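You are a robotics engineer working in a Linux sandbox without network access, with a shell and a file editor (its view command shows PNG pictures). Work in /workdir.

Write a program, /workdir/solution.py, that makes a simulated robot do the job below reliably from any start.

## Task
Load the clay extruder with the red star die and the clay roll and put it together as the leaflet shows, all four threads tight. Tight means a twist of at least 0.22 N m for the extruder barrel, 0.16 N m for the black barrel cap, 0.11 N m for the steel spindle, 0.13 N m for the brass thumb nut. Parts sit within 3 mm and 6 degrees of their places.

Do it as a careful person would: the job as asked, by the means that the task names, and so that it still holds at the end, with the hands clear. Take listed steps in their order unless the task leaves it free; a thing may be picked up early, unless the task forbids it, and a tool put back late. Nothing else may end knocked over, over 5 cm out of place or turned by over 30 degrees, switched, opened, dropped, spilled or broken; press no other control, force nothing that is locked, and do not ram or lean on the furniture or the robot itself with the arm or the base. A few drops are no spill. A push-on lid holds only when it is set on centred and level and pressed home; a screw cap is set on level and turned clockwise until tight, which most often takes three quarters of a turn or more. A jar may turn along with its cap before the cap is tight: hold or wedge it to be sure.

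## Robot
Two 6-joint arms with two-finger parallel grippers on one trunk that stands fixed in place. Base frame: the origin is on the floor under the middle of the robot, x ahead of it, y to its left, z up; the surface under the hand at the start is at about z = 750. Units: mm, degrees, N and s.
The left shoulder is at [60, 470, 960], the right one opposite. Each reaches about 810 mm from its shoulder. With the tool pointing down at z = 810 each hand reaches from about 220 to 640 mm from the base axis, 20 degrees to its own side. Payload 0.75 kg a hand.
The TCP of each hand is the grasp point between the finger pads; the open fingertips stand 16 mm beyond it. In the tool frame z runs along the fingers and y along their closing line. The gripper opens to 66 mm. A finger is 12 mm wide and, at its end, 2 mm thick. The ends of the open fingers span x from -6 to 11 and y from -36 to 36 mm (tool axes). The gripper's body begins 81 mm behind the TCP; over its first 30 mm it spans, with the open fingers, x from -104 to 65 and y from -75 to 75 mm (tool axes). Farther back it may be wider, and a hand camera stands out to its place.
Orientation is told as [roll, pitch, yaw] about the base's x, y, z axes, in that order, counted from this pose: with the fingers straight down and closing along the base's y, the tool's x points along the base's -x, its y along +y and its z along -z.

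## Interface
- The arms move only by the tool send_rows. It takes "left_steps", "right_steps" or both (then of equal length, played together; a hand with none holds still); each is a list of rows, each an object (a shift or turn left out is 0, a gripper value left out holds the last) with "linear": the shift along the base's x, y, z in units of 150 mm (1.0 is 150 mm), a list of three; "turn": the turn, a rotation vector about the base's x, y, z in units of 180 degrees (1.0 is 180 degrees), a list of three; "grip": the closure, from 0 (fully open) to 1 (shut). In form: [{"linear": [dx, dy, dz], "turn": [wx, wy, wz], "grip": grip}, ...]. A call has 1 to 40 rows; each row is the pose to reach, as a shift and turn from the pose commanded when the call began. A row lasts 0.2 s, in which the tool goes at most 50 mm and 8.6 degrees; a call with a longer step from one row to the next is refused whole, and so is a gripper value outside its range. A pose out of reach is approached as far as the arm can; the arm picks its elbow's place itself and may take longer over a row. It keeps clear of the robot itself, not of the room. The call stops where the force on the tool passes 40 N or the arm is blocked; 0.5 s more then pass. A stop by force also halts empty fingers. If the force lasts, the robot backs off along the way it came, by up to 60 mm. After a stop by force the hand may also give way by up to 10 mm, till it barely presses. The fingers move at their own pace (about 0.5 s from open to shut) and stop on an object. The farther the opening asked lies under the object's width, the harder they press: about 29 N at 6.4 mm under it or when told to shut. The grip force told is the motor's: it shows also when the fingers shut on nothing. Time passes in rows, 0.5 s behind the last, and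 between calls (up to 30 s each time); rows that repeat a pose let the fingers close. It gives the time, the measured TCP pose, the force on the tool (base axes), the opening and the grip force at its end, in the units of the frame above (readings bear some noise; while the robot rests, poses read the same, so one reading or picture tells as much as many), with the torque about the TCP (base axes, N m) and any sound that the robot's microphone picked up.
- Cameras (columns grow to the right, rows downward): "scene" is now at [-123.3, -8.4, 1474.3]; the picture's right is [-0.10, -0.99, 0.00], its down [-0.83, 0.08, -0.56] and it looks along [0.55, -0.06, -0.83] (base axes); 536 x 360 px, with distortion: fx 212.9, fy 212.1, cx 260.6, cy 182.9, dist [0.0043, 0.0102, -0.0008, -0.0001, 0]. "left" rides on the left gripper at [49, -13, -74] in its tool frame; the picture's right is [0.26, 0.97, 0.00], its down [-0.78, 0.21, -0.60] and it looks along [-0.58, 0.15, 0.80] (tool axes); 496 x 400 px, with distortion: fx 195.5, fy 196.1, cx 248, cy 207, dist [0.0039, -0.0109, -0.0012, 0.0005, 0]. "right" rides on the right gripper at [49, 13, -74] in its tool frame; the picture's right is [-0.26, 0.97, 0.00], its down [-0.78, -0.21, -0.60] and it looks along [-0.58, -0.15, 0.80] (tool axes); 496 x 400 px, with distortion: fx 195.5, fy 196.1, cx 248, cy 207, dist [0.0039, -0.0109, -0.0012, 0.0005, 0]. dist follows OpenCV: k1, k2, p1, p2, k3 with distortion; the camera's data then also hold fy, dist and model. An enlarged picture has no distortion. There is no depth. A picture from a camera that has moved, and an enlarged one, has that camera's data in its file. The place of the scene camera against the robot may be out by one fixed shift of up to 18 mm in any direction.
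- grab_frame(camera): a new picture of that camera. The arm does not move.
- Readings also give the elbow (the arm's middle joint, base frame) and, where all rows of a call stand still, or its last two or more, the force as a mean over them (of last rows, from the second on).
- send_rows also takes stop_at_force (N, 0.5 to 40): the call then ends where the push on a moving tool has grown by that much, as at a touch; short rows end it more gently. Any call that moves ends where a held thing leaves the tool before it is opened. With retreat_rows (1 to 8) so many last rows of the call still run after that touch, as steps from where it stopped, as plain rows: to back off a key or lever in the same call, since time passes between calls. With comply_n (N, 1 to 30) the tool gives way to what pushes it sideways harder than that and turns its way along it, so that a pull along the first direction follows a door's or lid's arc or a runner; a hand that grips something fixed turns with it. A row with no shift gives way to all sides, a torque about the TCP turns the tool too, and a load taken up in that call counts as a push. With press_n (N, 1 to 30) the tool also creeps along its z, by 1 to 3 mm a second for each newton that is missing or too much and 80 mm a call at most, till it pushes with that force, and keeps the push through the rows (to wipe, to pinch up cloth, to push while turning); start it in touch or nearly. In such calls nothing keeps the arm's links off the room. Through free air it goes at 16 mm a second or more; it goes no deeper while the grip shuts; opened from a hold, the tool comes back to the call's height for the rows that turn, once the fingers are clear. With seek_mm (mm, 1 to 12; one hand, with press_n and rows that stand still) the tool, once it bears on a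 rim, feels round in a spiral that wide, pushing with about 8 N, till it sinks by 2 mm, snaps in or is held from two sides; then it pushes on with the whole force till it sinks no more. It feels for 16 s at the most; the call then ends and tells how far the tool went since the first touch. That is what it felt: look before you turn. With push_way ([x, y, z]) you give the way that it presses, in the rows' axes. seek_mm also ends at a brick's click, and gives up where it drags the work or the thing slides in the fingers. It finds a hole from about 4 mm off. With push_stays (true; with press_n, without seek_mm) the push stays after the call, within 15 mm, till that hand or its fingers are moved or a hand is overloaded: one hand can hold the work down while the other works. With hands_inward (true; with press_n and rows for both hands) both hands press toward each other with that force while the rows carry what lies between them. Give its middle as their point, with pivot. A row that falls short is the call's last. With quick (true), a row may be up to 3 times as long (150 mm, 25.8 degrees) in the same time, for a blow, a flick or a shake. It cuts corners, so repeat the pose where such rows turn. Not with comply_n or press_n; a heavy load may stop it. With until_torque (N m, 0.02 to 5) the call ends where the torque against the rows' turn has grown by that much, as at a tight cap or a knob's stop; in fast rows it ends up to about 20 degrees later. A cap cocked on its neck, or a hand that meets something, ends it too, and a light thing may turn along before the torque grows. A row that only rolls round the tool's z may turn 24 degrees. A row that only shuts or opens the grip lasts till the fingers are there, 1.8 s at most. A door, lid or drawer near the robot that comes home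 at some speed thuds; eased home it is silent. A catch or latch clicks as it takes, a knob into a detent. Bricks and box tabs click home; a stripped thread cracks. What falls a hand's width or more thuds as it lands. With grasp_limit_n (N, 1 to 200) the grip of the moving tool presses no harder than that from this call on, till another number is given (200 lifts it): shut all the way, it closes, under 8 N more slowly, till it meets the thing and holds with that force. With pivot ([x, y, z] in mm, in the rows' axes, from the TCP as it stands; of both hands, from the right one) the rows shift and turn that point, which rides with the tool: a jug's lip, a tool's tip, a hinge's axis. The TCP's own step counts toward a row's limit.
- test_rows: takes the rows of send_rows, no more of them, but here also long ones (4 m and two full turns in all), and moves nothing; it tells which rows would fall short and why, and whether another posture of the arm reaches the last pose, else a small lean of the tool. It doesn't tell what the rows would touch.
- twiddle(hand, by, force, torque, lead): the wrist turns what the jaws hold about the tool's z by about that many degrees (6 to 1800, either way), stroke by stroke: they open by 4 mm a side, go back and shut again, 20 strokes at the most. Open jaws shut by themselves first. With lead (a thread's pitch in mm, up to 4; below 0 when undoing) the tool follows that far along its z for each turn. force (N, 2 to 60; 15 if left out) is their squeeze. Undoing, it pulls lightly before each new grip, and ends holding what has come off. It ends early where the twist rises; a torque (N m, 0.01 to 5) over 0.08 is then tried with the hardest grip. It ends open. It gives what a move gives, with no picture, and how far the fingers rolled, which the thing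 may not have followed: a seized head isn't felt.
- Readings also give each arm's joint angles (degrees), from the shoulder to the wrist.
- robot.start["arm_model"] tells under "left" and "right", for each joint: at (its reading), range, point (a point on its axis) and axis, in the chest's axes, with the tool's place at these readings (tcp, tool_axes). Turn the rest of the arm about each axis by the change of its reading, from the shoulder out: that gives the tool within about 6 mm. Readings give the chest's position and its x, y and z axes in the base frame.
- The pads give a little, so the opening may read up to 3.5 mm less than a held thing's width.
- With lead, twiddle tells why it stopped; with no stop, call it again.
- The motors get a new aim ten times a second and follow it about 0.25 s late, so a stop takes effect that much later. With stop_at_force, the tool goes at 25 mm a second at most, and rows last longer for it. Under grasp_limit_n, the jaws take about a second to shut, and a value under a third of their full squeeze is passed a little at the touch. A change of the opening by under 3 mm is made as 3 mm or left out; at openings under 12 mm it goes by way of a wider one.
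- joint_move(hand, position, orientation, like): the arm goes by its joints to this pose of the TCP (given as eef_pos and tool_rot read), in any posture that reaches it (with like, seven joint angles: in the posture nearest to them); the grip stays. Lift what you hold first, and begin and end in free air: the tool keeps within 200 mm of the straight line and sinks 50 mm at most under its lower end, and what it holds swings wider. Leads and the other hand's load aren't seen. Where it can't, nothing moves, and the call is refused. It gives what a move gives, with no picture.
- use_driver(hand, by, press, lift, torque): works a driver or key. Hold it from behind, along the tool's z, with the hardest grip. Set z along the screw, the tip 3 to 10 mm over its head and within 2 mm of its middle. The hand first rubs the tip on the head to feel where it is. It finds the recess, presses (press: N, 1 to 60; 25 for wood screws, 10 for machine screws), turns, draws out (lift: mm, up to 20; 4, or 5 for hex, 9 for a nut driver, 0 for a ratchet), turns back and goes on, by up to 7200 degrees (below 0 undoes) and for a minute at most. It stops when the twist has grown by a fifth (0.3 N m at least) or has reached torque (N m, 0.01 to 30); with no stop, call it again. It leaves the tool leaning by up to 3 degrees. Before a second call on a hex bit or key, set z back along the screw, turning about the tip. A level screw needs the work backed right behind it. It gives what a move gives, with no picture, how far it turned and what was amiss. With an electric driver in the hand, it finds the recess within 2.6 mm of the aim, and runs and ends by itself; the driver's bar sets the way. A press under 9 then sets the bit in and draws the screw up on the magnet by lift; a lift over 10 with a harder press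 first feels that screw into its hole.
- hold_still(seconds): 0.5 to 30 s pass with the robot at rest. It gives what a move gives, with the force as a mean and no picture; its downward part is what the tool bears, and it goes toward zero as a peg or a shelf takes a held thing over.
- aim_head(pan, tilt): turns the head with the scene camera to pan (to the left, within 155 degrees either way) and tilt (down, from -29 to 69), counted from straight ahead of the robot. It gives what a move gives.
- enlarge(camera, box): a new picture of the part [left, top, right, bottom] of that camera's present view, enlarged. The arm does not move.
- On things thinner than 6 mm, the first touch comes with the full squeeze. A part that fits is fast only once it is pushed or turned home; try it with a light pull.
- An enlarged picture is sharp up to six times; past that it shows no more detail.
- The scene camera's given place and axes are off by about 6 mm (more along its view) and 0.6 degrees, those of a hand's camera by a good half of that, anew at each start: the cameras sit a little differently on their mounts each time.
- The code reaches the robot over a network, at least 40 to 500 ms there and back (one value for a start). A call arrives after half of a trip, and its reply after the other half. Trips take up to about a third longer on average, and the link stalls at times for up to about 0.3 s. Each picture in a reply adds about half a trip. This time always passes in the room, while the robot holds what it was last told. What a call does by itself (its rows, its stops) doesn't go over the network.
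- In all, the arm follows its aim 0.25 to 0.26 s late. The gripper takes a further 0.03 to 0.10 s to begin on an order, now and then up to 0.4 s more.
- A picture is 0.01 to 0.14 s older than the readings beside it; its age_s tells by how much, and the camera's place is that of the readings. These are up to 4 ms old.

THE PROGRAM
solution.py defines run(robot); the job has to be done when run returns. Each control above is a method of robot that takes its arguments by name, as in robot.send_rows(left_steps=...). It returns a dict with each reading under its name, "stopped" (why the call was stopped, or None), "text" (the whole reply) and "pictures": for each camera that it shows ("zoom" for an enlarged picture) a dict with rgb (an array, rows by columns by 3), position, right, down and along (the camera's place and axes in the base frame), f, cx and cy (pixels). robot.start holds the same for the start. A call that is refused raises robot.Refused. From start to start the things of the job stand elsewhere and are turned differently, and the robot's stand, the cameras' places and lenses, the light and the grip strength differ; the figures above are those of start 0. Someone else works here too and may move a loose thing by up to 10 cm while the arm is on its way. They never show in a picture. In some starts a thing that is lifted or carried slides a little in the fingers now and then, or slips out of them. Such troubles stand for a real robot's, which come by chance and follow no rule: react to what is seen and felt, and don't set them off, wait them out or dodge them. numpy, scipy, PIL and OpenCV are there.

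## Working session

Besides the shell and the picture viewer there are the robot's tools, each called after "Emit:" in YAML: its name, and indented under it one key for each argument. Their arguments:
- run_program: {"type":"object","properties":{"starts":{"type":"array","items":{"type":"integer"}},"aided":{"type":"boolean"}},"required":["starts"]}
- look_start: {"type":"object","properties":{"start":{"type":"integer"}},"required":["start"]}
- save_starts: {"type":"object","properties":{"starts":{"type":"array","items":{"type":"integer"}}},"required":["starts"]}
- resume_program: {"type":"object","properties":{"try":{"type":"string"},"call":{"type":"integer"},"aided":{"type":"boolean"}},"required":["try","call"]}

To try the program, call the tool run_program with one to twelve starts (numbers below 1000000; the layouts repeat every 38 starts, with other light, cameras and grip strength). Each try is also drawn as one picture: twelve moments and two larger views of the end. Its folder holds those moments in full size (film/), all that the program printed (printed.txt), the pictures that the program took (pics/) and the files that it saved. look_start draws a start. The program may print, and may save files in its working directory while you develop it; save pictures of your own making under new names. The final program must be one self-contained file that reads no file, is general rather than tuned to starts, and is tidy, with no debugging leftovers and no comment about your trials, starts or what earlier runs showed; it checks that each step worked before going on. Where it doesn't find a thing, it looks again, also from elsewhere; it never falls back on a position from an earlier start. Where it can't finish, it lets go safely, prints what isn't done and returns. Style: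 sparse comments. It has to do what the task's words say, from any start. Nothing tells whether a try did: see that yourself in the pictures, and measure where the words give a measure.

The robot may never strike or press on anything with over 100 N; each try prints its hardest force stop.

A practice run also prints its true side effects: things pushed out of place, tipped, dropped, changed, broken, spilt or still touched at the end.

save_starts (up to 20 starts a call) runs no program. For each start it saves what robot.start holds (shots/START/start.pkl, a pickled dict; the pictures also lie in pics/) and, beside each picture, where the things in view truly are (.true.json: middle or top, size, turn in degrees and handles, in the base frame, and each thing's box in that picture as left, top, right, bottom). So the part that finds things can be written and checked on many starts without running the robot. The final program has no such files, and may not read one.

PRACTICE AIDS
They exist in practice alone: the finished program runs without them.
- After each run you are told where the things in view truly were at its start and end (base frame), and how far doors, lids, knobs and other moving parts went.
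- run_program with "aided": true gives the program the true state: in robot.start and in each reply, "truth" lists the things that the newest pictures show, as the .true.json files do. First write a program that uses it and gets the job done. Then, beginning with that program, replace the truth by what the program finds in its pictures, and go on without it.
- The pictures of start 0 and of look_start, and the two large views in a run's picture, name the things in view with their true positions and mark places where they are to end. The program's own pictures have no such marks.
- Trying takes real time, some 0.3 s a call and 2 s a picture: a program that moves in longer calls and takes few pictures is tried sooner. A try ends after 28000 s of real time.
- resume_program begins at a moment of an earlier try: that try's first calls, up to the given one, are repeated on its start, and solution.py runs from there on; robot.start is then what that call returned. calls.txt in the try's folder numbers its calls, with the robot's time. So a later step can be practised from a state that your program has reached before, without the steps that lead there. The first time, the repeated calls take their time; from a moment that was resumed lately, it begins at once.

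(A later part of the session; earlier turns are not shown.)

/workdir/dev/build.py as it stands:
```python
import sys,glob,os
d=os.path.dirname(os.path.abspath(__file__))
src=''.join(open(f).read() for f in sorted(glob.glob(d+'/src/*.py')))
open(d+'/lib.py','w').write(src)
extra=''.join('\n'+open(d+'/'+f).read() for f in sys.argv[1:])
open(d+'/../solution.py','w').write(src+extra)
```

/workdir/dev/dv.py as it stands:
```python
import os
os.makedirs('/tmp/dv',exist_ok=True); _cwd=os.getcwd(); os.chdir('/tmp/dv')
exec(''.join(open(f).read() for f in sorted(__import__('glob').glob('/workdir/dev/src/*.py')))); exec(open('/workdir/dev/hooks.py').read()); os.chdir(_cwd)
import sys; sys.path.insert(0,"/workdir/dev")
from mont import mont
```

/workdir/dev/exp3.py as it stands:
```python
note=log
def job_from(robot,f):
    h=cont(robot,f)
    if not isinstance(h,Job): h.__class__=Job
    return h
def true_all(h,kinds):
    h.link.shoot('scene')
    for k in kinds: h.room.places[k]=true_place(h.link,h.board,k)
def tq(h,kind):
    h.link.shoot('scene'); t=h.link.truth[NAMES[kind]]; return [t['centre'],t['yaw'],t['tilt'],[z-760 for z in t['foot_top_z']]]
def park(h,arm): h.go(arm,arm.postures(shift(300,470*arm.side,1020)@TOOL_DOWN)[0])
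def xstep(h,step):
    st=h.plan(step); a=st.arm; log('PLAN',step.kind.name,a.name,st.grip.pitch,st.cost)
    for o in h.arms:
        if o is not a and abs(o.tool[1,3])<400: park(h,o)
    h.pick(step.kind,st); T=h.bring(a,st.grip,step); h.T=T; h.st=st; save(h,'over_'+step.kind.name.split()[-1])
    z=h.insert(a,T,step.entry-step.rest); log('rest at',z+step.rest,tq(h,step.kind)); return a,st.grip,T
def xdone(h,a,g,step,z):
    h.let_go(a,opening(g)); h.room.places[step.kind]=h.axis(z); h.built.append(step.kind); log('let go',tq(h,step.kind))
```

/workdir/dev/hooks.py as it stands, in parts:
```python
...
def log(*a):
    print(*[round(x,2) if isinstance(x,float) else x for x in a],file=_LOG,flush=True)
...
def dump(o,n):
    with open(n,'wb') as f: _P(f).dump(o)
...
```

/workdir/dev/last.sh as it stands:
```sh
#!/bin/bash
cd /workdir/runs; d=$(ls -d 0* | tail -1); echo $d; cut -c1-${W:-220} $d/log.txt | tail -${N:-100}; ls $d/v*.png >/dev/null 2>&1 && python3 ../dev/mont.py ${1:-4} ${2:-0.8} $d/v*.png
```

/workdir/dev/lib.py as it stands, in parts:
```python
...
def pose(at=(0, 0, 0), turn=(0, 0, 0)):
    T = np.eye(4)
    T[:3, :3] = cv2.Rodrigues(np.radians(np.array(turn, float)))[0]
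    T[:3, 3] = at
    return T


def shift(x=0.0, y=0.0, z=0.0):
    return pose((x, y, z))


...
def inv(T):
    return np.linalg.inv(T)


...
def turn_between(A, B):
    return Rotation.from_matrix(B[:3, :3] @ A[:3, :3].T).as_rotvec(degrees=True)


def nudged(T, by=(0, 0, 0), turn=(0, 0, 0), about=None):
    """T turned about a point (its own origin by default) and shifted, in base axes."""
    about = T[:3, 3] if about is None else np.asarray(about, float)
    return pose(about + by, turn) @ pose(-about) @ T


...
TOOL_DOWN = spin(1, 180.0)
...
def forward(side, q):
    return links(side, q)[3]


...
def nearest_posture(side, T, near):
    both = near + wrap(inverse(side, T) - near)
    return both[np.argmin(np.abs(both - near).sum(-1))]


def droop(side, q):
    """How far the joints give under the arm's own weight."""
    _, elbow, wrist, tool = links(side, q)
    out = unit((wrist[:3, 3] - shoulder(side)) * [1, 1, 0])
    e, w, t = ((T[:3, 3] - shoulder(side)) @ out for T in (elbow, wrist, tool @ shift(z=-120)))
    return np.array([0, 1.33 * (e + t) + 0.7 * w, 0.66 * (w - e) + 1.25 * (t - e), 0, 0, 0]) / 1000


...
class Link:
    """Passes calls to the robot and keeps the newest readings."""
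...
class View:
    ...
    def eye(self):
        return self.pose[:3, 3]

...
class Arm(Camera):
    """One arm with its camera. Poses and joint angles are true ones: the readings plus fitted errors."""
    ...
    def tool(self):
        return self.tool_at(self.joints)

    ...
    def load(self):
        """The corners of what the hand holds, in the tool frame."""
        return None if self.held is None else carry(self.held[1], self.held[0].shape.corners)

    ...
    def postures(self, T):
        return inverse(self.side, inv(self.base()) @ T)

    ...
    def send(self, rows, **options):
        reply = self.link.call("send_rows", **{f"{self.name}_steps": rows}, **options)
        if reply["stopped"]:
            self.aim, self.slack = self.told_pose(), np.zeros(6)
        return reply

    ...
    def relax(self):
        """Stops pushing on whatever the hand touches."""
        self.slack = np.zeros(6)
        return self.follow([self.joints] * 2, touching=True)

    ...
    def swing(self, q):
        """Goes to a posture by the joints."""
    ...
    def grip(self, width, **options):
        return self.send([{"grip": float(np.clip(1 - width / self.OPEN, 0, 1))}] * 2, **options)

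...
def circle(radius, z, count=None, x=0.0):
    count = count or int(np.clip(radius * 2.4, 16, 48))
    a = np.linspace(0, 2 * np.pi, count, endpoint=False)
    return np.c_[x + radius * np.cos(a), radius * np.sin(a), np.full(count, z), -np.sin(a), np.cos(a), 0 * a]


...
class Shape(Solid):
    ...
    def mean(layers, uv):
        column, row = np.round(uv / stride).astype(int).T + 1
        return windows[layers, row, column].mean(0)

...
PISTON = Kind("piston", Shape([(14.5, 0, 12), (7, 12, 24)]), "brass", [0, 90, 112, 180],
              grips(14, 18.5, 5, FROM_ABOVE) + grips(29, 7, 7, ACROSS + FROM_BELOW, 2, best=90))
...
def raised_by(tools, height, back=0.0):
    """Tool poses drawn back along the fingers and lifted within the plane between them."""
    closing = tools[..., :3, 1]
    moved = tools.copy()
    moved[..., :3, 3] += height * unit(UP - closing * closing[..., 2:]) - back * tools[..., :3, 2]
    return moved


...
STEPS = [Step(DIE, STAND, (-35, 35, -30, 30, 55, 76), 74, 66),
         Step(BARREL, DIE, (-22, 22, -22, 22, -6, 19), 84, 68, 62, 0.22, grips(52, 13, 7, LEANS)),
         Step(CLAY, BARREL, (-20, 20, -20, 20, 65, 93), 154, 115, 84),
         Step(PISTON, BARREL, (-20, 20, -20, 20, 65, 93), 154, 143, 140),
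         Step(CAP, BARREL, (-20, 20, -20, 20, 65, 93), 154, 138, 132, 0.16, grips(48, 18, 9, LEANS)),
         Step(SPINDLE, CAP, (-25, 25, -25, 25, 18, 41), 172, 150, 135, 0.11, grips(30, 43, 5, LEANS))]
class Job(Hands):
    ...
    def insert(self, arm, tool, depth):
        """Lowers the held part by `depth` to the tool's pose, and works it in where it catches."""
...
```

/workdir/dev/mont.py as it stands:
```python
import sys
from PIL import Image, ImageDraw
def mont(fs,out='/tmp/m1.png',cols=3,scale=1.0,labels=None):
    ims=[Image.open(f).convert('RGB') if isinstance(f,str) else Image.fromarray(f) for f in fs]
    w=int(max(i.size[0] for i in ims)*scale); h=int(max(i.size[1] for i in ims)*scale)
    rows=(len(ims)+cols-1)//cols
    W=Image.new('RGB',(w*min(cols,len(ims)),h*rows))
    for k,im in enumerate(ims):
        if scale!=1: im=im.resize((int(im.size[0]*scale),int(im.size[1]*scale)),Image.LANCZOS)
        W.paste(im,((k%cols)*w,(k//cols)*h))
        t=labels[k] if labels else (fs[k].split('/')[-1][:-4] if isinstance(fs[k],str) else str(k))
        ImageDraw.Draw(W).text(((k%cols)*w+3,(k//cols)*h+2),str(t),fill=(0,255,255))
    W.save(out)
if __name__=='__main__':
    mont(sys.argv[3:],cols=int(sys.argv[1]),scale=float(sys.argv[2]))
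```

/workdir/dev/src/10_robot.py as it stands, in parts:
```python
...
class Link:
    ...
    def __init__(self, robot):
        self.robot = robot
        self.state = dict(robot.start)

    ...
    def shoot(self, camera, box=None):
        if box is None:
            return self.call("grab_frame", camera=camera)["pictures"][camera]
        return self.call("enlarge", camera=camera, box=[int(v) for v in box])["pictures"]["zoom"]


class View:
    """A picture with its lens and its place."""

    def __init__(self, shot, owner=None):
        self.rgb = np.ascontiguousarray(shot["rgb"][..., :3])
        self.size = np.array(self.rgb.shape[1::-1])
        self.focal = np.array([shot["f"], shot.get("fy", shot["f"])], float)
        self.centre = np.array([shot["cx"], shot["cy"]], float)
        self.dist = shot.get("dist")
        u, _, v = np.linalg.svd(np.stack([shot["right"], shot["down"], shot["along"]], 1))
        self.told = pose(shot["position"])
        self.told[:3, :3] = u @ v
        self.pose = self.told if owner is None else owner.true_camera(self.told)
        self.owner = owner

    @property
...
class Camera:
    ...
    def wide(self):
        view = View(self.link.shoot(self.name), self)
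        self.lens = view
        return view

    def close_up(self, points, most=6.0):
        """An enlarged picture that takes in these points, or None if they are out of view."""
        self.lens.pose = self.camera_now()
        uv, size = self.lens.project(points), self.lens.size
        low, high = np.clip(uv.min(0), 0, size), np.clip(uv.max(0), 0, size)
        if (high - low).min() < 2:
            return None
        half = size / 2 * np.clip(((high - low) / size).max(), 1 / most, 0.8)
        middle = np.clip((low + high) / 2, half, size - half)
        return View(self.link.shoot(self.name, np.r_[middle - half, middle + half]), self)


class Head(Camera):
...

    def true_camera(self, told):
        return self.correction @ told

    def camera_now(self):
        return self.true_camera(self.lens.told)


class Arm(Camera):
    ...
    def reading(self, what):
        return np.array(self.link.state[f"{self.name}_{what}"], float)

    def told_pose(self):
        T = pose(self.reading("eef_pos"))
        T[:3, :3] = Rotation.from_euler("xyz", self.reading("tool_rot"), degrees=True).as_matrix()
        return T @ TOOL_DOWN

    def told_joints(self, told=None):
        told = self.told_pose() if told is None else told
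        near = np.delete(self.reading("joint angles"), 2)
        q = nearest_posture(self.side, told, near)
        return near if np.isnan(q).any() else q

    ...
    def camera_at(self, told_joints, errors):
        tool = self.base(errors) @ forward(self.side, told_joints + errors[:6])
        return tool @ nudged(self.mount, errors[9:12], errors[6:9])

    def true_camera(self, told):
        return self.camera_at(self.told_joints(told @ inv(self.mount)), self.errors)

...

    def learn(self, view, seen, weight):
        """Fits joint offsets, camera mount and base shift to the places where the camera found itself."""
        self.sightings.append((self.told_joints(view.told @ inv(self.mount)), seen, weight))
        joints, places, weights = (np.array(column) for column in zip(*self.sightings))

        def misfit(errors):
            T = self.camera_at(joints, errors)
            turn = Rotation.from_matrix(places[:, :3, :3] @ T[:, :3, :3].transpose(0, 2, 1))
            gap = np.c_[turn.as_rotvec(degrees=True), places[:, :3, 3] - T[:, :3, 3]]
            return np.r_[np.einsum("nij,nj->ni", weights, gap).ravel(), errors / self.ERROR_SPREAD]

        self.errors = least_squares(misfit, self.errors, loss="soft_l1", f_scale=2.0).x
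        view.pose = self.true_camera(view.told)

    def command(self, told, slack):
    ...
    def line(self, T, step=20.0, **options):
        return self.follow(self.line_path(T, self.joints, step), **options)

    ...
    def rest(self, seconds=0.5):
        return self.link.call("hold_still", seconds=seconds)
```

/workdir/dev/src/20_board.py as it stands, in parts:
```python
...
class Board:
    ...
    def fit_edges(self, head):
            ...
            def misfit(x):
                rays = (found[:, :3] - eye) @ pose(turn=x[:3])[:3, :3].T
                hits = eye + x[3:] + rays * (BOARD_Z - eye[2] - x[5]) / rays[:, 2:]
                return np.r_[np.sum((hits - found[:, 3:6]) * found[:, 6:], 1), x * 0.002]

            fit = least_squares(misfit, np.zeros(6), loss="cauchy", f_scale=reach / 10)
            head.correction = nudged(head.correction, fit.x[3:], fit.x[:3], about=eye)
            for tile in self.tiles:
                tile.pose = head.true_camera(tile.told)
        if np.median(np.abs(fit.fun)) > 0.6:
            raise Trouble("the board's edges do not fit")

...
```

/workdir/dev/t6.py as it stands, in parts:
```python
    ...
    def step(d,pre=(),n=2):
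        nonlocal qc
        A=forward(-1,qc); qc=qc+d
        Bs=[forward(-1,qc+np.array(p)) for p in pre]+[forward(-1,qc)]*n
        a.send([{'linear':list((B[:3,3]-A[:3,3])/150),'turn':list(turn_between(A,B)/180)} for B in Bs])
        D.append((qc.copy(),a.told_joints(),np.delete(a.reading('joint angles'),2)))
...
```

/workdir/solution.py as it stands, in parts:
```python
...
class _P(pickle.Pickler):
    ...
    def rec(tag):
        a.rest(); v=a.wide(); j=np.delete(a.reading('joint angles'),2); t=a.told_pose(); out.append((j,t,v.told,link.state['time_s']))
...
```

```bash
cd /workdir/dev; ./last.sh; cat > /tmp/a.py <<'E'
exec(open('/workdir/dev/dv.py').read())
import glob
D=pickle.load(open(sorted(glob.glob('/workdir/runs/*/rd.pkl'))[-1],'rb'))
J=np.array([d[0] for d in D]); E=np.array([d[1] for d in D]); C=np.array([d[2] for d in D]); F=forward(1,J)
def res(A,B,fit):
    def f(x):
        P=pose(x[6:9],x[9:12])@A@pose(x[:3],x[3:6]) if fit else A@pose(x[:3],x[3:6])
        return np.c_[P[:,:3,3]-B[:,:3,3],5*np.array([turn_between(b,p) for b,p in zip(B,P)])]
    M=inv(A[0])@B[0]; x0=np.r_[M[:3,3],turn_between(np.eye(4),M),np.zeros(6)]
    r=least_squares(lambda x:np.r_[f(x).ravel(),x[6:]*.01],x0); e=f(r.x); e[:,3:]/=5
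    print(r.x,'std',e.std(0),'pairdiff',(e[::2]-e[1::2]).std(0)/1.414); return e
for n,A,B in (('fk-cam',F,C),('eef-cam',E,C),('fk-eef',F,E)):
    print(n); res(A,B,0); e=res(A,B,1)
    if n=='eef-cam': print(e[::2,:3].T)
print('eef repeat',np.abs(E[::2,:3,3]-E[1::2,:3,3]).mean(0),'cam repeat',np.abs(C[::2,:3,3]-C[1::2,:3,3]).mean(0),'j',np.abs(J[::2]-J[1::2]).mean(0))
E
python3 /tmp/a.py
```

```text
025_start6
486.4 [[496.0, 32.0, 919.0], 101.0, 41, [136.0, 181.0]]
499.5 [[496.0, 32.0, 919.0], 101.0, 41, [136.0, 181.0]]
507.8 [[496.0, 32.0, 919.0], 101.0, 41, [136.0, 181.0]]
516.2 [[496.0, 32.0, 919.0], 101.0, 41, [136.0, 181.0]]
524.9 [[496.0, 32.0, 919.0], 101.0, 41, [136.0, 181.0]]
536.6 [[496.0, 32.0, 919.0], 101.0, 41, [136.0, 181.0]]
545.6 [[496.0, 32.0, 919.0], 101.0, 41, [136.0, 181.0]]
556.1 [[496.0, 32.0, 919.0], 101.0, 41, [136.0, 181.0]]
fk-cam
[ 48.65 -13.08 -74.95 -31.19 -24.04  72.4    0.     0.     0.     0.     0.     0.  ] std [0.4  0.35 0.23 0.03 0.04 0.03] pairdiff [0.13 0.16 0.23 0.03 0.04 0.03]
[ 48.62 -12.84 -73.76 -31.18 -24.03  72.43  -1.7    0.28   1.56  -0.04   0.05   0.02] std [0.16 0.27 0.3  0.03 0.04 0.03] pairdiff [0.13 0.16 0.23 0.03 0.04 0.03]
eef-cam
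[ 48.68 -12.96 -75.08 -31.16 -24.    72.45   0.     0.     0.     0.     0.     0.  ] std [0.31 0.22 0.17 0.03 0.03 0.03] pairdiff [0.07 0.11 0.11 0.03 0.03 0.02]
[ 48.59 -12.81 -74.04 -31.15 -23.99  72.46  -1.42   0.62   1.42  -0.03   0.05  -0.  ] std [0.15 0.14 0.18 0.03 0.03 0.03] pairdiff [0.07 0.11 0.11 0.03 0.03 0.02]
[[-0.05 -0.06  0.02 -0.16 -0.05 -0.03 -0.02  0.02  0.33 -0.18 -0.09  0.18 -0.23  0.03  0.2   0.03]
 [-0.24  0.04 -0.19  0.21 -0.   -0.11  0.01  0.2  -0.15 -0.22 -0.05 -0.06  0.39  0.11 -0.03 -0.04]
 [-0.04  0.06  0.2  -0.05 -0.15  0.14 -0.15  0.1   0.    0.14  0.34  0.01 -0.23 -0.15  0.02 -0.21]]
fk-eef
[-0.09 -0.1   0.09  0.   -0.05 -0.04  0.    0.    0.    0.    0.    0.  ] std [0.16 0.29 0.32 0.04 0.05 0.04] pairdiff [0.15 0.2  0.26 0.04 0.04 0.03]
[-0.04 -0.03  0.06  0.01 -0.05  0.   -0.18 -0.5  -0.01 -0.02 -0.    0.04] std [0.16 0.26 0.32 0.04 0.05 0.04] pairdiff [0.15 0.2  0.26 0.04 0.04 0.03]
eef repeat [0.11 0.13 0.23] cam repeat [0.06 0.08 0.19] j [0.02 0.02 0.05 0.01 0.01 0.  ]
```

```bash
cd /workdir/dev; python3 - <<'E'
s=open('src/10_robot.py').read()
s=s.replace('''    def __init__(self, shot, owner=None):''','''    def __init__(self, shot):''')
s=s.replace('''        self.told = pose(shot["position"])
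        self.told[:3, :3] = u @ v
        self.pose = self.told if owner is None else owner.true_camera(self.told)
        self.owner = owner
''','''        self.told = pose(shot["position"])
        self.told[:3, :3] = u @ v
        self.pose = self.told
''')
s=s.replace('''        view = View(self.link.shoot(self.name), self)
        self.lens = view
        return view
''','''        self.lens = View(self.link.shoot(self.name))
        self.lens.pose = self.camera_now()
        return copy.copy(self.lens)
''')
s=s.replace('''        return View(self.link.shoot(self.name, np.r_[middle - half, middle + half]), self)
''','''        view = View(self.link.shoot(self.name, np.r_[middle - half, middle + half]))
        view.pose = self.camera_now()
        return view
''')
s=s.replace('''    def true_camera(self, told):
        return self.correction @ told

    def camera_now(self):
        return self.true_camera(self.lens.told)
''','''    def camera_now(self):
        return self.correction @ self.lens.told
''')
s=s.replace('''    def true_camera(self, told):
        return self.camera_at(self.told_joints(told @ inv(self.mount)), self.errors)

''','')
s=s.replace('''    def told_joints(self, told=None):
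        told = self.told_pose() if told is None else told
        near = np.delete(self.reading("joint angles"), 2)
        q = nearest_posture(self.side, told, near)''','''    def told_joints(self):
        near = np.delete(self.reading("joint angles"), 2)
        q = nearest_posture(self.side, self.told_pose(), near)''')
s=s.replace("def learn(self, view, seen, weight):","def learn(self, seen, weight):").replace("self.sightings.append((self.told_joints(view.told @ inv(self.mount)), seen, weight))","self.sightings.append((self.told_joints(), seen, weight))").replace("        view.pose = self.true_camera(view.told)\n","")
open('src/10_robot.py','w').write(s)
s=open('src/20_board.py').read()
s=s.replace("tile.pose = head.true_camera(tile.told)","tile.pose = head.camera_now()")
open('src/20_board.py','w').write(s)
E
cat > t13.py <<'E'
def run(robot):
    h=job_from(robot,'023_start6/piston'); L,R=h.arms; a=L; link=h.link
    log(a.told_pose()[:3,3],a.aim[:3,3],a.width,tq(h,PISTON))
    for k in range(3): a.rest(1); log(tq(h,PISTON))
    a.line(nudged(a.tool,(0,0,40))); log(a.told_pose()[:3,3],tq(h,PISTON))
E
python3 build.py hooks.py exp.py exp2.py exp3.py t13.py; sed -n 330,342p ../runs/023_start6/calls.txt | tr '\n' ';'; echo; sed -n 330,342p ../runs/025_start6/calls.txt | tr '\n' ';'
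```

```text
330 471.7 s send_rows;331 472.7 s send_rows;332 473.7 s send_rows;333 474.9 s send_rows;334 476.0 s send_rows;335 476.1 s grab_frame;336 477.1 s send_rows;337 478.3 s send_rows;338 480.5 s send_rows;339 480.6 s grab_frame;
330 471.7 s send_rows;331 472.7 s send_rows;332 473.7 s send_rows;333 474.9 s send_rows;334 476.0 s send_rows;335 476.1 s grab_frame;336 477.1 s send_rows;337 478.3 s send_rows;338 480.5 s send_rows;339 481.6 s grab_frame;340 482.6 s send_rows;341 484.2 s joint_move;342 485.2 s hold_still;
```

Emit:
resume_program:
  try: "023_start6"
  call: 339
  aided: true

```text
start 6: the program ran to its end; ended at 488 s after 9 calls; force stops 0; side effects: none; picture: runs/026_start6/film.png
truly, at the start (base frame, mm): extruder stand middle [500.0, 30.0, 797.0], turned -90.0 degrees; red star die middle [555.0, 256.0, 769.0], turned 133.0 degrees; red clay roll middle [527.0, 339.0, 788.0], turned 54.0 degrees; brass piston middle [425.0, 150.0, 772.0], turned 0.0 degrees; orange handle bar middle [365.0, -136.0, 766.0], turned 69.0 degrees; white catch slide middle [323.0, 93.0, 768.0], turned 59.0 degrees; extruder barrel middle [506.0, 156.0, 783.0], turned 6.0 degrees; black barrel cap middle [564.0, -93.0, 780.0], turned -175.0 degrees; steel spindle middle [298.0, -268.0, 775.0], turned -19.0 degrees; brass thumb nut middle [598.0, -231.0, 766.0], turned -148.0 degrees; blue round die middle [345.0, 190.0, 769.0], turned -90.0 degrees; extruder ware board middle [440.0, 30.0, 763.0], turned -90.0 degrees; yellow square die middle [345.0, 340.0, 769.0], turned -90.0 degrees; extruder leaflet middle [711.0, 33.0, 883.0], turned -91.0 degrees
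truly, at the end (base frame, mm): extruder stand middle [499.0, 31.0, 797.0], turned -90.0 degrees; brass piston middle [496.0, 32.0, 919.0], turned 101.0 degrees; orange handle bar middle [365.0, -136.0, 766.0], turned 69.0 degrees; white catch slide middle [323.0, 93.0, 768.0], turned 59.0 degrees; extruder barrel middle [499.0, 31.0, 868.0], turned 126.0 degrees; black barrel cap middle [564.0, -93.0, 780.0], turned -175.0 degrees; steel spindle middle [297.0, -265.0, 775.0], turned 68.0 degrees; brass thumb nut middle [598.0, -231.0, 766.0], turned -148.0 degrees; extruder ware board middle [440.0, 30.0, 763.0], turned -90.0 degrees; extruder leaflet middle [711.0, 33.0, 883.0], turned -91.0 degrees; blue round die middle [345.0, 190.0, 769.0], turned -90.0 degrees; yellow square die middle [345.0, 340.0, 769.0], turned -90.0 degrees
```

```bash
cd /workdir/dev; ./last.sh
```

```text
026_start6
[476.4  45.6 994.3] [ 474.55   40.88 1024.56] 29.9 [[496.0, 32.0, 919.0], 101.0, 41, [136.0, 181.0]]
[[496.0, 32.0, 919.0], 101.0, 41, [136.0, 181.0]]
[[496.0, 32.0, 919.0], 101.0, 41, [136.0, 181.0]]
[[496.0, 32.0, 919.0], 101.0, 41, [136.0, 181.0]]
[ 475.6   44.5 1035.1] [[496.0, 32.0, 919.0], 101.0, 41, [136.0, 181.0]]
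```

```bash
cd /workdir/dev; cat > t13.py <<'E'
def run(robot):
    h=job_from(robot,'023_start6/over_piston'); L,R=h.arms; a=L; link=h.link; step=STEPS[3]; T=h.T
    _f=a.follow
    def f(path,**k):
        q0=a.joints; r=_f(path,**k); log('  want',path[-1]-q0,'got',a.joints-q0,'bias',a.bias,'off',a.tool[:3,3]-T[:3,3]); return r
    a.follow=f
    z=h.insert(a,T,step.entry-step.rest); log('rest at',z+step.rest,tq(h,step.kind)); del a.follow
    a.relax(); log(tq(h,PISTON)); a.grip(30); log(tq(h,PISTON)); a.held=None
    a.line(raised_by(a.tool,20,45),8,touching=True)
    for k in range(8): log(link.state['time_s'],tq(h,PISTON)); a.rest(2)
E
python3 build.py hooks.py exp.py exp2.py exp3.py t13.py
```

```text
(no output)
```

Emit:
resume_program:
  try: "023_start6"
  call: 317
  aided: true

```text
start 6: the program ran to its end; ended at 505 s after 37 calls; force stops 0; side effects: none; picture: runs/027_start6/film.png
truly, at the start (base frame, mm): extruder stand middle [500.0, 30.0, 797.0], turned -90.0 degrees; red star die middle [555.0, 256.0, 769.0], turned 133.0 degrees; red clay roll middle [527.0, 339.0, 788.0], turned 54.0 degrees; brass piston middle [425.0, 150.0, 772.0], turned 0.0 degrees; orange handle bar middle [365.0, -136.0, 766.0], turned 69.0 degrees; white catch slide middle [323.0, 93.0, 768.0], turned 59.0 degrees; extruder barrel middle [506.0, 156.0, 783.0], turned 6.0 degrees; black barrel cap middle [564.0, -93.0, 780.0], turned -175.0 degrees; steel spindle middle [298.0, -268.0, 775.0], turned -19.0 degrees; brass thumb nut middle [598.0, -231.0, 766.0], turned -148.0 degrees; blue round die middle [345.0, 190.0, 769.0], turned -90.0 degrees; extruder ware board middle [440.0, 30.0, 763.0], turned -90.0 degrees; yellow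 square die middle [345.0, 340.0, 769.0], turned -90.0 degrees; extruder leaflet middle [711.0, 33.0, 883.0], turned -91.0 degrees
truly, at the end (base frame, mm): extruder stand middle [499.0, 31.0, 797.0], turned -90.0 degrees; red clay roll middle [481.0, 345.0, 774.0], turned 82.0 degrees; brass piston middle [499.0, 31.0, 856.0], turned 120.0 degrees; orange handle bar middle [365.0, -136.0, 766.0], turned 69.0 degrees; white catch slide middle [323.0, 93.0, 768.0], turned 59.0 degrees; extruder barrel middle [499.0, 31.0, 868.0], turned 126.0 degrees; black barrel cap middle [564.0, -93.0, 780.0], turned -175.0 degrees; steel spindle middle [297.0, -265.0, 775.0], turned 68.0 degrees; brass thumb nut middle [598.0, -231.0, 766.0], turned -148.0 degrees; extruder ware board middle [440.0, 30.0, 763.0], turned -90.0 degrees; extruder leaflet middle [711.0, 33.0, 883.0], turned -91.0 degrees; blue round die middle [345.0, 190.0, 769.0], turned -90.0 degrees; yellow square die middle [345.0, 340.0, 769.0], turned -90.0 degrees
```

```bash
cd /workdir/dev; ./last.sh
```

```text
027_start6
  want [-0.13  0.1   1.28  0.58 -1.2   0.1 ] got [ 0.03  0.08  2.12  0.22 -0.93  0.12] bias [ 0.02 -0.69  0.82 -0.11 -0.01  0.13] off [-3.01  2.59 13.37]
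  want [-0.16  0.12 -0.43  0.31 -0.77  0.08] got [-0.1  -0.05 -0.83  0.52 -0.54 -0.05] bias [-0.14 -0.67  0.03  0.26 -0.28  0.01] off [-0.37 -1.4  19.99]
  want [-0.07  0.    0.71 -0.2  -0.55  0.13] got [-0.18 -0.01  1.52 -0.04 -1.31 -0.03] bias [-0.21 -0.5   0.43  0.06 -0.51  0.06] off [-0.24  1.01 11.91]
  want [ 0.11  0.   -0.76 -0.17  0.7   0.18] got [ 0.06  0.06 -1.16 -0.33  1.43  0.54] bias [-0.1  -0.49 -0.32 -0.11  0.25  0.22] off [ 0.27  1.5  17.02]
  want [ 0.    0.    0.    0.36 -0.29 -0.54] got [ 0.   -0.07  0.04  0.25 -0.69 -0.58] bias [-0.05 -0.55  0.02  0.05 -0.48 -0.14] off [ 0.84 -0.62 18.39]
  want [ 0.04  0.    0.36 -0.09 -0.04  0.22] got [ 0.02  0.01  0.52 -0.27 -0.25  0.32] bias [-0.05 -0.48 -0.02  0.16 -0.08 -0.09] off [ 0.47  0.6  15.3 ]
  want [ 0.    0.    0.    0.24 -0.01 -0.13] got [-0.03 -0.    0.24  0.45  0.05 -0.16] bias [-0.02 -0.49 -0.18  0.34  0.12 -0.2 ] off [-0.95  0.82 13.41]
  want [ 0.06  0.   -0.41 -0.27  0.16  0.06] got [ 0.03  0.02 -0.66 -0.13  0.37 -0.07] bias [ 0.01 -0.49 -0.43  0.13  0.08 -0.18] off [ 0.05 -0.1  17.1 ]
  want [ 0.04  0.27  0.36 -0.19 -0.41  0.22] got [ 0.    0.01  0.15 -0.31 -0.39  0.29] bias [ 0.03 -0.51 -0.18 -0.01 -0.13 -0.11] off [ 1.06 -0.12 16.69]
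  want [ 0.03  0.    0.71  0.09 -0.54 -0.03] got [ 0.04  0.01  0.61  0.27 -0.39  0.14] bias [ 0.03 -0.26  0.03  0.12 -0.15 -0.18] off [-0.65 -0.18 13.  ]
  want [ 0.    0.    0.   -0.21 -0.03 -0.14] got [ 0.03  0.02  0.29 -0.33 -0.43 -0.36] bias [-0.01 -0.26  0.14 -0.06 -0.3  -0.32] off [-0.14 -0.08 11.6 ]
over [ 0.04 -0.15 11.63] [-0.09 -0.37 -0.32]
  want [-0.04  0.43  0.08  0.07 -0.16  0.34] got [ 0.13 -0.12  0.39 -0.36 -0.38  0.45] bias [-0.01 -0.26  0.14 -0.06 -0.3  -0.32] off [-0.63 -0.26 11.  ]
down 0 [-0.32 -0.34 11.05] [-0.12 -0.6  -0.17] [-5.6  5.4  1.6]
  want [-0.17  0.54 -0.36  0.44  0.29 -0.12] got [-0.16  0.28 -0.16  0.64  0.11 -0.76] bias [-0.01 -0.26  0.14 -0.06 -0.3  -0.32] off [-0.66 -0.37  8.6 ]
down 1 [-0.6  -0.45  8.62] [-0.06 -0.15 -0.57] [-6.6  8.4 -0.6]
  want [-0.01  0.39  0.23 -0.27 -0.38  0.75] got [ 0.07  0.03  0.86 -0.35 -1.02  0.38] bias [-0.01 -0.26  0.14 -0.06 -0.3  -0.32] off [-0.84 -0.35  4.2 ]
down 0 [-0.67 -0.44  4.24] [-0.09 -0.37 -0.52] [ 2.4 -1.5  3.2]
  want [-0.08  0.63  0.17 -0.05 -0.41  0.58] got [-0.01  0.23  0.76 -0.1  -0.66  0.36] bias [-0.01 -0.26  0.14 -0.06 -0.3  -0.32] off [-1.43  0.57 -2.28]
down 0 [-1.38  0.59 -2.27] [ 0.07 -0.13 -0.32] [-7.6  8.2 -0.2]
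rest at 140.73 [[499.0, 32.0, 911.0], 120.0, 1, [139.0, 163.0]]
[[500.0, 31.0, 910.0], 120.0, 0, [138.0, 162.0]]
[[499.0, 31.0, 856.0], 120.0, 0, [84.0, 108.0]]
483.1 [[499.0, 31.0, 856.0], 120.0, 0, [84.0, 108.0]]
485.8 [[499.0, 31.0, 856.0], 120.0, 0, [84.0, 108.0]]
488.5 [[499.0, 31.0, 856.0], 120.0, 0, [84.0, 108.0]]
491.2 [[499.0, 31.0, 856.0], 120.0, 0, [84.0, 108.0]]
493.9 [[499.0, 31.0, 856.0], 120.0, 0, [84.0, 108.0]]
496.6 [[499.0, 31.0, 856.0], 120.0, 0, [84.0, 108.0]]
499.3 [[499.0, 31.0, 856.0], 120.0, 0, [84.0, 108.0]]
501.9 [[499.0, 31.0, 856.0], 120.0, 0, [84.0, 108.0]]
```

```bash
cd /workdir/dev
cat > t14.py <<'E'
def run(robot):
    link=Link(robot); L,R=Arm(link,'left'),Arm(link,'right'); out=[]
    for a,other in ((L,R),(R,L)):
        other.swing(other.postures(shift(300,470*other.side,1020)@TOOL_DOWN)[0])
        for q in ([55,33,66,5,45,5],[65,20,90,-30,70,60])[:1 if a is R else 2]:
            q=np.array(q,float); a.swing(q); c0=nearest_posture(a.side,a.aim,q); rec=[]
            seq=np.r_[np.arange(1,7),np.arange(5,-7,-1),np.arange(-5,4),np.arange(2,-4,-1)]
            for k in seq:
                c=c0+k*np.array([.2,.3,.3,.2,.2,.2])*[1,1,-1,1,1,1]; T=forward(a.side,c)
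                row={"linear":list((T[:3,3]-a.aim[:3,3])/150),"turn":list(turn_between(a.aim,T)/180)}
                a.send([row]); a.aim=T; r1=a.told_joints()
                a.rest(); rec.append((c,r1,a.told_joints(),droop(a.side,q)))
            out.append(np.array(rec))
    pickle.dump(out,open('hy.pkl','wb'))
E
python3 build.py hooks.py t14.py
cat > /tmp/a.py <<'E'
exec(open('/workdir/dev/dv.py').read())
import glob
ims=[]
for f in sorted(glob.glob('/workdir/runs/*/hy.pkl'))[-2:]:
  for D in pickle.load(open(f,'rb')):
    print(f[-20:],'droop',D[0,3],'mean c-q',(D[:,0]-D[:,2]).mean(0),'creep',np.abs(D[:,2]-D[:,1]).mean(0))
    for j in range(6):
        im=np.full((230,300,3),255,np.uint8); c=D[:,0,j]-D[:,0,j].mean(); m=(D[:,0,j]-D[:,2,j]).mean()
        for y in (-1,-.5,0,.5,1): cv2.line(im,(0,int(115-y*100)),(300,int(115-y*100)),(210,210,210))
        for k,col in ((1,(255,150,150)),(2,(0,0,200))):
            e=D[:,0,j]-D[:,k,j]-m; p=np.c_[150+c*75,115-e*100].astype(np.int32); cv2.polylines(im,[p],False,col,1,cv2.LINE_AA)
            for u in p: cv2.circle(im,tuple(int(x) for x in u),2,col,-1)
        ims.append(im)
mont(ims,cols=6,scale=.8)
E
```

```text
(no output)
```

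Emit:
run_program:
  starts: [6,3]
  aided: true

```text
start 6: the program ran to its end; ended at 193 s after 203 calls; force stops 0; side effects: none; picture: runs/028_start6/film.png
truly, at the start (base frame, mm): extruder stand middle [500.0, 30.0, 797.0], turned -90.0 degrees; red star die middle [555.0, 256.0, 769.0], turned 133.0 degrees; red clay roll middle [527.0, 339.0, 788.0], turned 54.0 degrees; brass piston middle [425.0, 150.0, 772.0], turned 0.0 degrees; orange handle bar middle [365.0, -136.0, 766.0], turned 69.0 degrees; white catch slide middle [323.0, 93.0, 768.0], turned 59.0 degrees; extruder barrel middle [506.0, 156.0, 783.0], turned 6.0 degrees; black barrel cap middle [564.0, -93.0, 780.0], turned -175.0 degrees; steel spindle middle [298.0, -268.0, 775.0], turned -19.0 degrees; brass thumb nut middle [598.0, -231.0, 766.0], turned -148.0 degrees; blue round die middle [345.0, 190.0, 769.0], turned -90.0 degrees; extruder ware board middle [440.0, 30.0, 763.0], turned -90.0 degrees; yellow square die middle [345.0, 340.0, 769.0], turned -90.0 degrees; extruder leaflet middle [711.0, 33.0, 883.0], turned -91.0 degrees
truly, at the end (base frame, mm): extruder stand middle [500.0, 30.0, 797.0], turned -90.0 degrees; red star die middle [555.0, 256.0, 769.0], turned 133.0 degrees; red clay roll middle [527.0, 339.0, 788.0], turned 54.0 degrees; brass piston middle [425.0, 150.0, 772.0], turned 0.0 degrees; orange handle bar middle [365.0, -136.0, 766.0], turned 69.0 degrees; white catch slide middle [323.0, 93.0, 768.0], turned 59.0 degrees; extruder barrel middle [506.0, 156.0, 783.0], turned 6.0 degrees; black barrel cap middle [564.0, -93.0, 780.0], turned -175.0 degrees; steel spindle middle [298.0, -268.0, 775.0], turned -19.0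 degrees; brass thumb nut middle [598.0, -231.0, 766.0], turned -148.0 degrees; extruder ware board middle [440.0, 30.0, 763.0], turned -90.0 degrees; blue round die middle [345.0, 190.0, 769.0], turned -90.0 degrees; yellow square die middle [345.0, 340.0, 769.0], turned -90.0 degrees; extruder leaflet middle [711.0, 33.0, 883.0], turned -91.0 degrees

start 3: the program ran to its end; ended at 240 s after 203 calls; force stops 0; side effects: none; picture: runs/028_start3/film.png
truly, at the start (base frame, mm): extruder stand middle [500.0, 130.0, 797.0], turned -90.0 degrees; red star die middle [559.0, 427.0, 769.0], turned -148.0 degrees; red clay roll middle [554.0, 364.0, 788.0], turned -116.0 degrees; brass piston middle [356.0, 366.0, 772.0], turned -43.0 degrees; orange handle bar middle [491.0, -115.0, 766.0], turned -93.0 degrees; white catch slide middle [361.0, 194.0, 768.0], turned 153.0 degrees; extruder barrel middle [537.0, 256.0, 783.0], turned -128.0 degrees; black barrel cap middle [284.0, 39.0, 780.0], turned -122.0 degrees; steel spindle middle [424.0, -179.0, 775.0], turned 121.0 degrees; brass thumb nut middle [461.0, 5.0, 766.0], turned 81.0 degrees; blue round die middle [345.0, 290.0, 769.0], turned -90.0 degrees; extruder ware board middle [440.0, 130.0, 763.0], turned -90.0 degrees; yellow square die middle [345.0, 440.0, 769.0], turned -90.0 degrees
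truly, at the end (base frame, mm): extruder stand middle [500.0, 130.0, 797.0], turned -90.0 degrees; red star die middle [559.0, 427.0, 769.0], turned -148.0 degrees; red clay roll middle [554.0, 364.0, 788.0], turned -116.0 degrees; brass piston middle [356.0, 366.0, 772.0], turned -43.0 degrees; orange handle bar middle [491.0, -115.0, 766.0], turned -93.0 degrees; white catch slide middle [361.0, 194.0, 768.0], turned 153.0 degrees; extruder barrel middle [537.0, 256.0, 783.0], turned -128.0 degrees; black barrel cap middle [284.0, 39.0, 780.0], turned -122.0 degrees; steel spindle middle [424.0, -179.0, 775.0], turned 121.0 degrees; brass thumb nut middle [461.0, 5.0, 766.0], turned 81.0 degrees; extruder ware board middle [440.0, 130.0, 763.0], turned -90.0 degrees; yellow square die middle [345.0, 440.0, 769.0], turned -90.0 degrees; blue round die middle [345.0, 290.0, 769.0], turned -90.0 degrees; extruder leaflet middle [731.0, 97.0, 883.0], turned -96.0 degrees
```

```bash
python3 /tmp/a.py
```

```text
ns/028_start3/hy.pkl droop [0.   1.38 0.62 0.   0.   0.  ] mean c-q [ 0.02 -1.25 -0.67 -0.05 -0.2   0.01] creep [0.02 0.05 0.08 0.07 0.07 0.07]
ns/028_start3/hy.pkl droop [0.   1.11 0.54 0.   0.   0.  ] mean c-q [-0.04 -1.12 -0.5  -0.21  0.05 -0.04] creep [0.02 0.03 0.04 0.05 0.05 0.05]
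ns/028_start3/hy.pkl droop [0.   1.38 0.62 0.   0.   0.  ] mean c-q [-0.04 -1.26 -0.6   0.03 -0.27 -0.02] creep [0.02 0.04 0.07 0.07 0.06 0.07]
ns/028_start6/hy.pkl droop [0.   1.38 0.62 0.   0.   0.  ] mean c-q [-0.01 -1.33 -0.52  0.05 -0.3  -0.  ] creep [0.03 0.04 0.11 0.07 0.11 0.07]
ns/028_start6/hy.pkl droop [0.   1.11 0.54 0.   0.   0.  ] mean c-q [-0.02 -1.12 -0.42 -0.24 -0.06  0.09] creep [0.02 0.04 0.05 0.03 0.06 0.03]
ns/028_start6/hy.pkl droop [0.   1.38 0.62 0.   0.   0.  ] mean c-q [-0.   -1.3  -0.64  0.03 -0.22  0.12] creep [0.02 0.03 0.07 0.05 0.06 0.05]
```

View /tmp/m1.png

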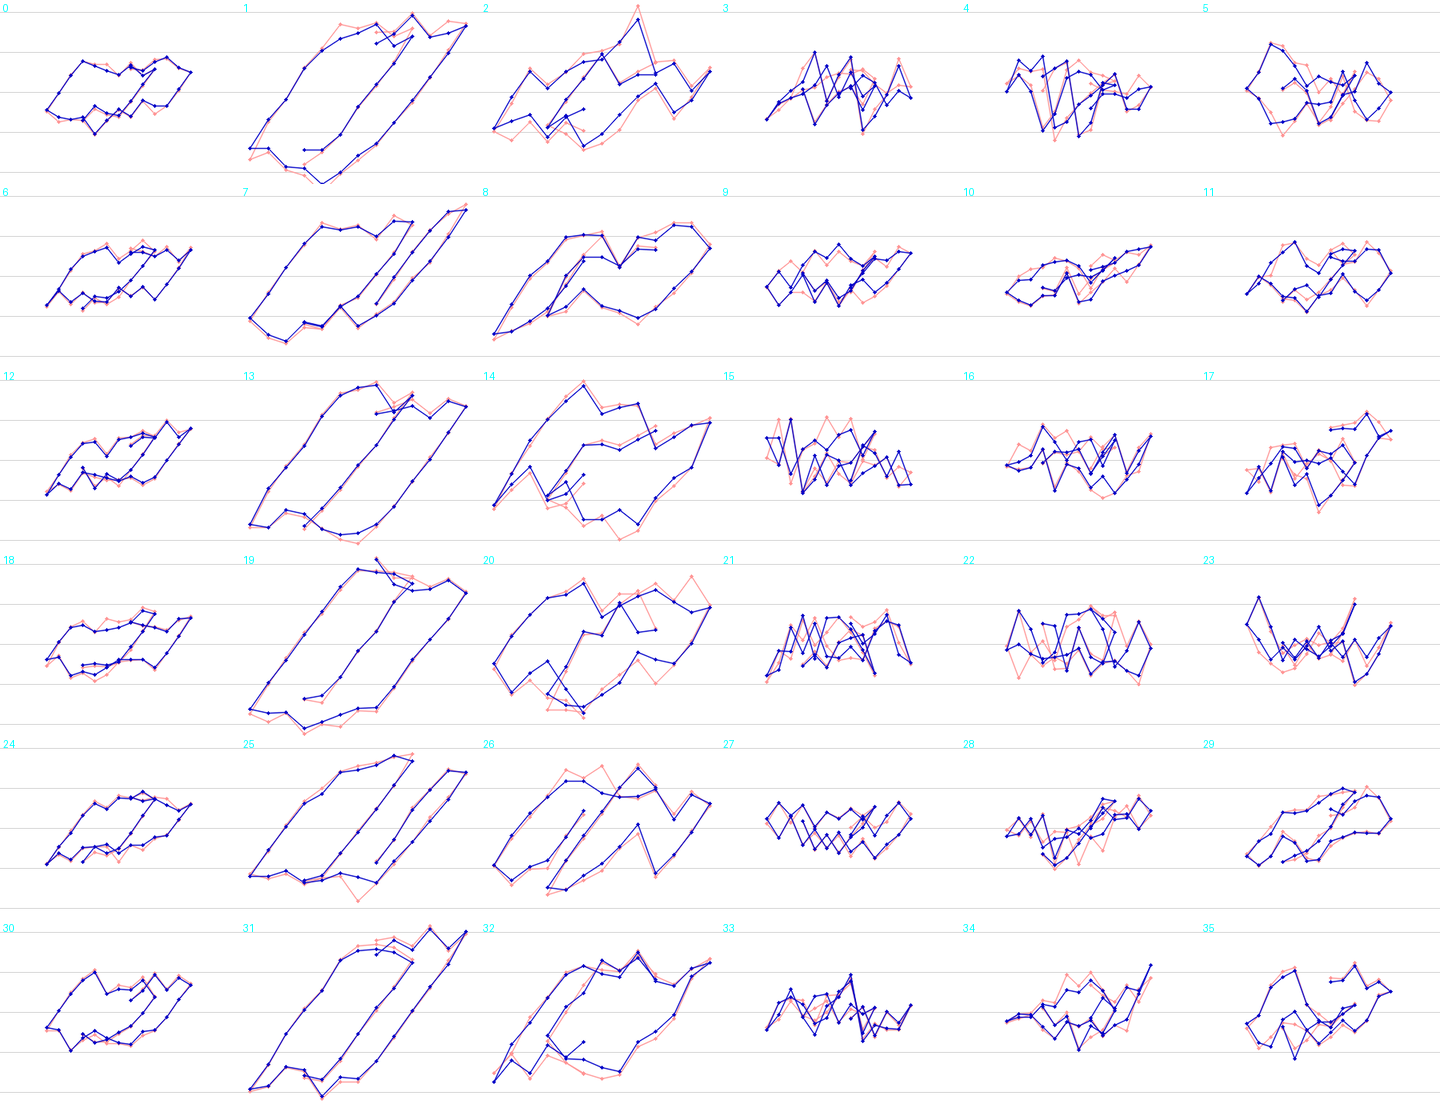

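```bash
cat > /tmp/a.py <<'E'
exec(open('/workdir/dev/dv.py').read())
import glob
seq=np.r_[np.arange(1,7),np.arange(5,-7,-1),np.arange(-5,4),np.arange(2,-4,-1)]
for f in sorted(glob.glob('/workdir/runs/028*/hy.pkl')):
  D=pickle.load(open(f,'rb'))[0]; e=D[:,0]-D[:,2]
  print(f)
  for k in range(-5,4):
    up=[i for i in range(18,27) if seq[i]==k][0]; dn=[i for i in range(6,18) if seq[i]==k][0]
    m=(e[up]+e[dn])/2-e[6:27].mean(0); c=D[up,0]; T=forward(1,c); T2=forward(1,c-m*[1,0,1,1,1,1])
    print(k,m,'cmd',T[:3,3],Rotation.from_matrix((T@TOOL_DOWN)[:3,:3]).as_euler('xyz',degrees=True),'res',T2[:3,3]-T[:3,3],turn_between(T,T2))
E
python3 /tmp/a.py
```

```text
/workdir/runs/028_start3/hy.pkl
-5 [-0.13 -0.39 -0.1  -0.16  0.29  0.06] cmd [418.8  -45.82 993.22] [ -8.18 -38.22 -45.7 ] res [-1.15 -1.38 -0.05] [-0.23 -0.02 -0.13]
-4 [-0.03 -0.38 -0.   -0.06  0.13  0.08] cmd [416.94 -47.89 991.74] [ -8.55 -37.96 -45.5 ] res [-0.16 -0.54  0.28] [-0.11 -0.07 -0.07]
-3 [ 0.07 -0.19  0.11  0.02 -0.03  0.05] cmd [415.08 -49.96 990.26] [ -8.91 -37.7  -45.31] res [0.85 0.21 0.78] [-0.04 -0.09  0.03]
-2 [-0.06 -0.18  0.37  0.26 -0.37 -0.02] cmd [413.19 -52.01 988.77] [ -9.27 -37.44 -45.13] res [ 0.04 -0.26  1.9 ] [ 0.14 -0.2  -0.11]
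-1 [-0.   -0.04  0.12  0.08 -0.11 -0.05] cmd [411.29 -54.05 987.29] [ -9.63 -37.18 -44.95] res [ 0.15 -0.01  0.61] [ 0.02 -0.04  0.02]
0 [ 0.04  0.1  -0.12  0.05  0.04  0.  ] cmd [409.37 -56.09 985.8 ] [ -9.98 -36.91 -44.77] res [ 0.31  0.55 -0.77] [0.09 0.   0.04]
1 [ 0.06  0.23 -0.2   0.31  0.07 -0.02] cmd [407.44 -58.11 984.31] [-10.33 -36.64 -44.6 ] res [ 0.88  1.21 -1.41] [ 0.28 -0.17  0.04]
2 [ 0.09  0.23 -0.07 -0.29  0.05  0.15] cmd [405.49 -60.12 982.82] [-10.67 -36.37 -44.43] res [ 0.17  0.23 -0.36] [-0.1   0.17  0.01]
3 [ 0.09  0.43 -0.25 -0.14  0.14  0.03] cmd [403.52 -62.12 981.32] [-11.01 -36.1  -44.26] res [ 0.33  0.75 -1.5 ] [0.02 0.16 0.1 ]
/workdir/runs/028_start6/hy.pkl
-5 [-0.04 -0.51  0.11 -0.21  0.23  0.32] cmd [418.8  -45.82 993.22] [ -8.18 -38.22 -45.7 ] res [-0.18 -1.32  1.31] [-0.29 -0.2  -0.24]
-4 [-0.06 -0.36  0.04  0.05  0.05  0.  ] cmd [416.94 -47.89 991.74] [ -8.55 -37.96 -45.5 ] res [-0.31 -0.55  0.41] [-0.05 -0.09 -0.07]
-3 [-0.02 -0.31  0.14  0.11 -0.19 -0.13] cmd [415.08 -49.96 990.26] [ -8.91 -37.7  -45.31] res [-0.05  0.01  0.62] [0.06 0.01 0.05]
-2 [-0.09 -0.12  0.15  0.03 -0.11 -0.07] cmd [413.19 -52.01 988.77] [ -9.27 -37.44 -45.13] res [-0.63 -0.64  0.82] [-0.03 -0.   -0.04]
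-1 [-0.03  0.08 -0.1   0.08  0.13 -0.05] cmd [411.29 -54.05 987.29] [ -9.63 -37.18 -44.95] res [-0.06 -0.06 -0.47] [ 0.01 -0.06  0.01]
0 [ 0.03  0.23 -0.24  0.08  0.18  0.03] cmd [409.37 -56.09 985.8 ] [ -9.98 -36.91 -44.77] res [ 0.26  0.6  -1.43] [ 0.11 -0.04  0.01]
1 [ 0.07  0.21 -0.12  0.07  0.05 -0.06] cmd [407.44 -58.11 984.31] [-10.33 -36.64 -44.6 ] res [ 0.6   0.71 -0.75] [0.07 0.01 0.11]
2 [ 0.14  0.33 -0.17 -0.15  0.06  0.09] cmd [405.49 -60.12 982.82] [-10.67 -36.37 -44.43] res [ 0.78  0.98 -1.07] [0.03 0.13 0.1 ]
3 [ 0.07  0.44 -0.12 -0.11 -0.02  0.01] cmd [403.52 -62.12 981.32] [-11.01 -36.1  -44.26] res [ 0.15  0.65 -0.9 ] [0.06 0.16 0.07]
```

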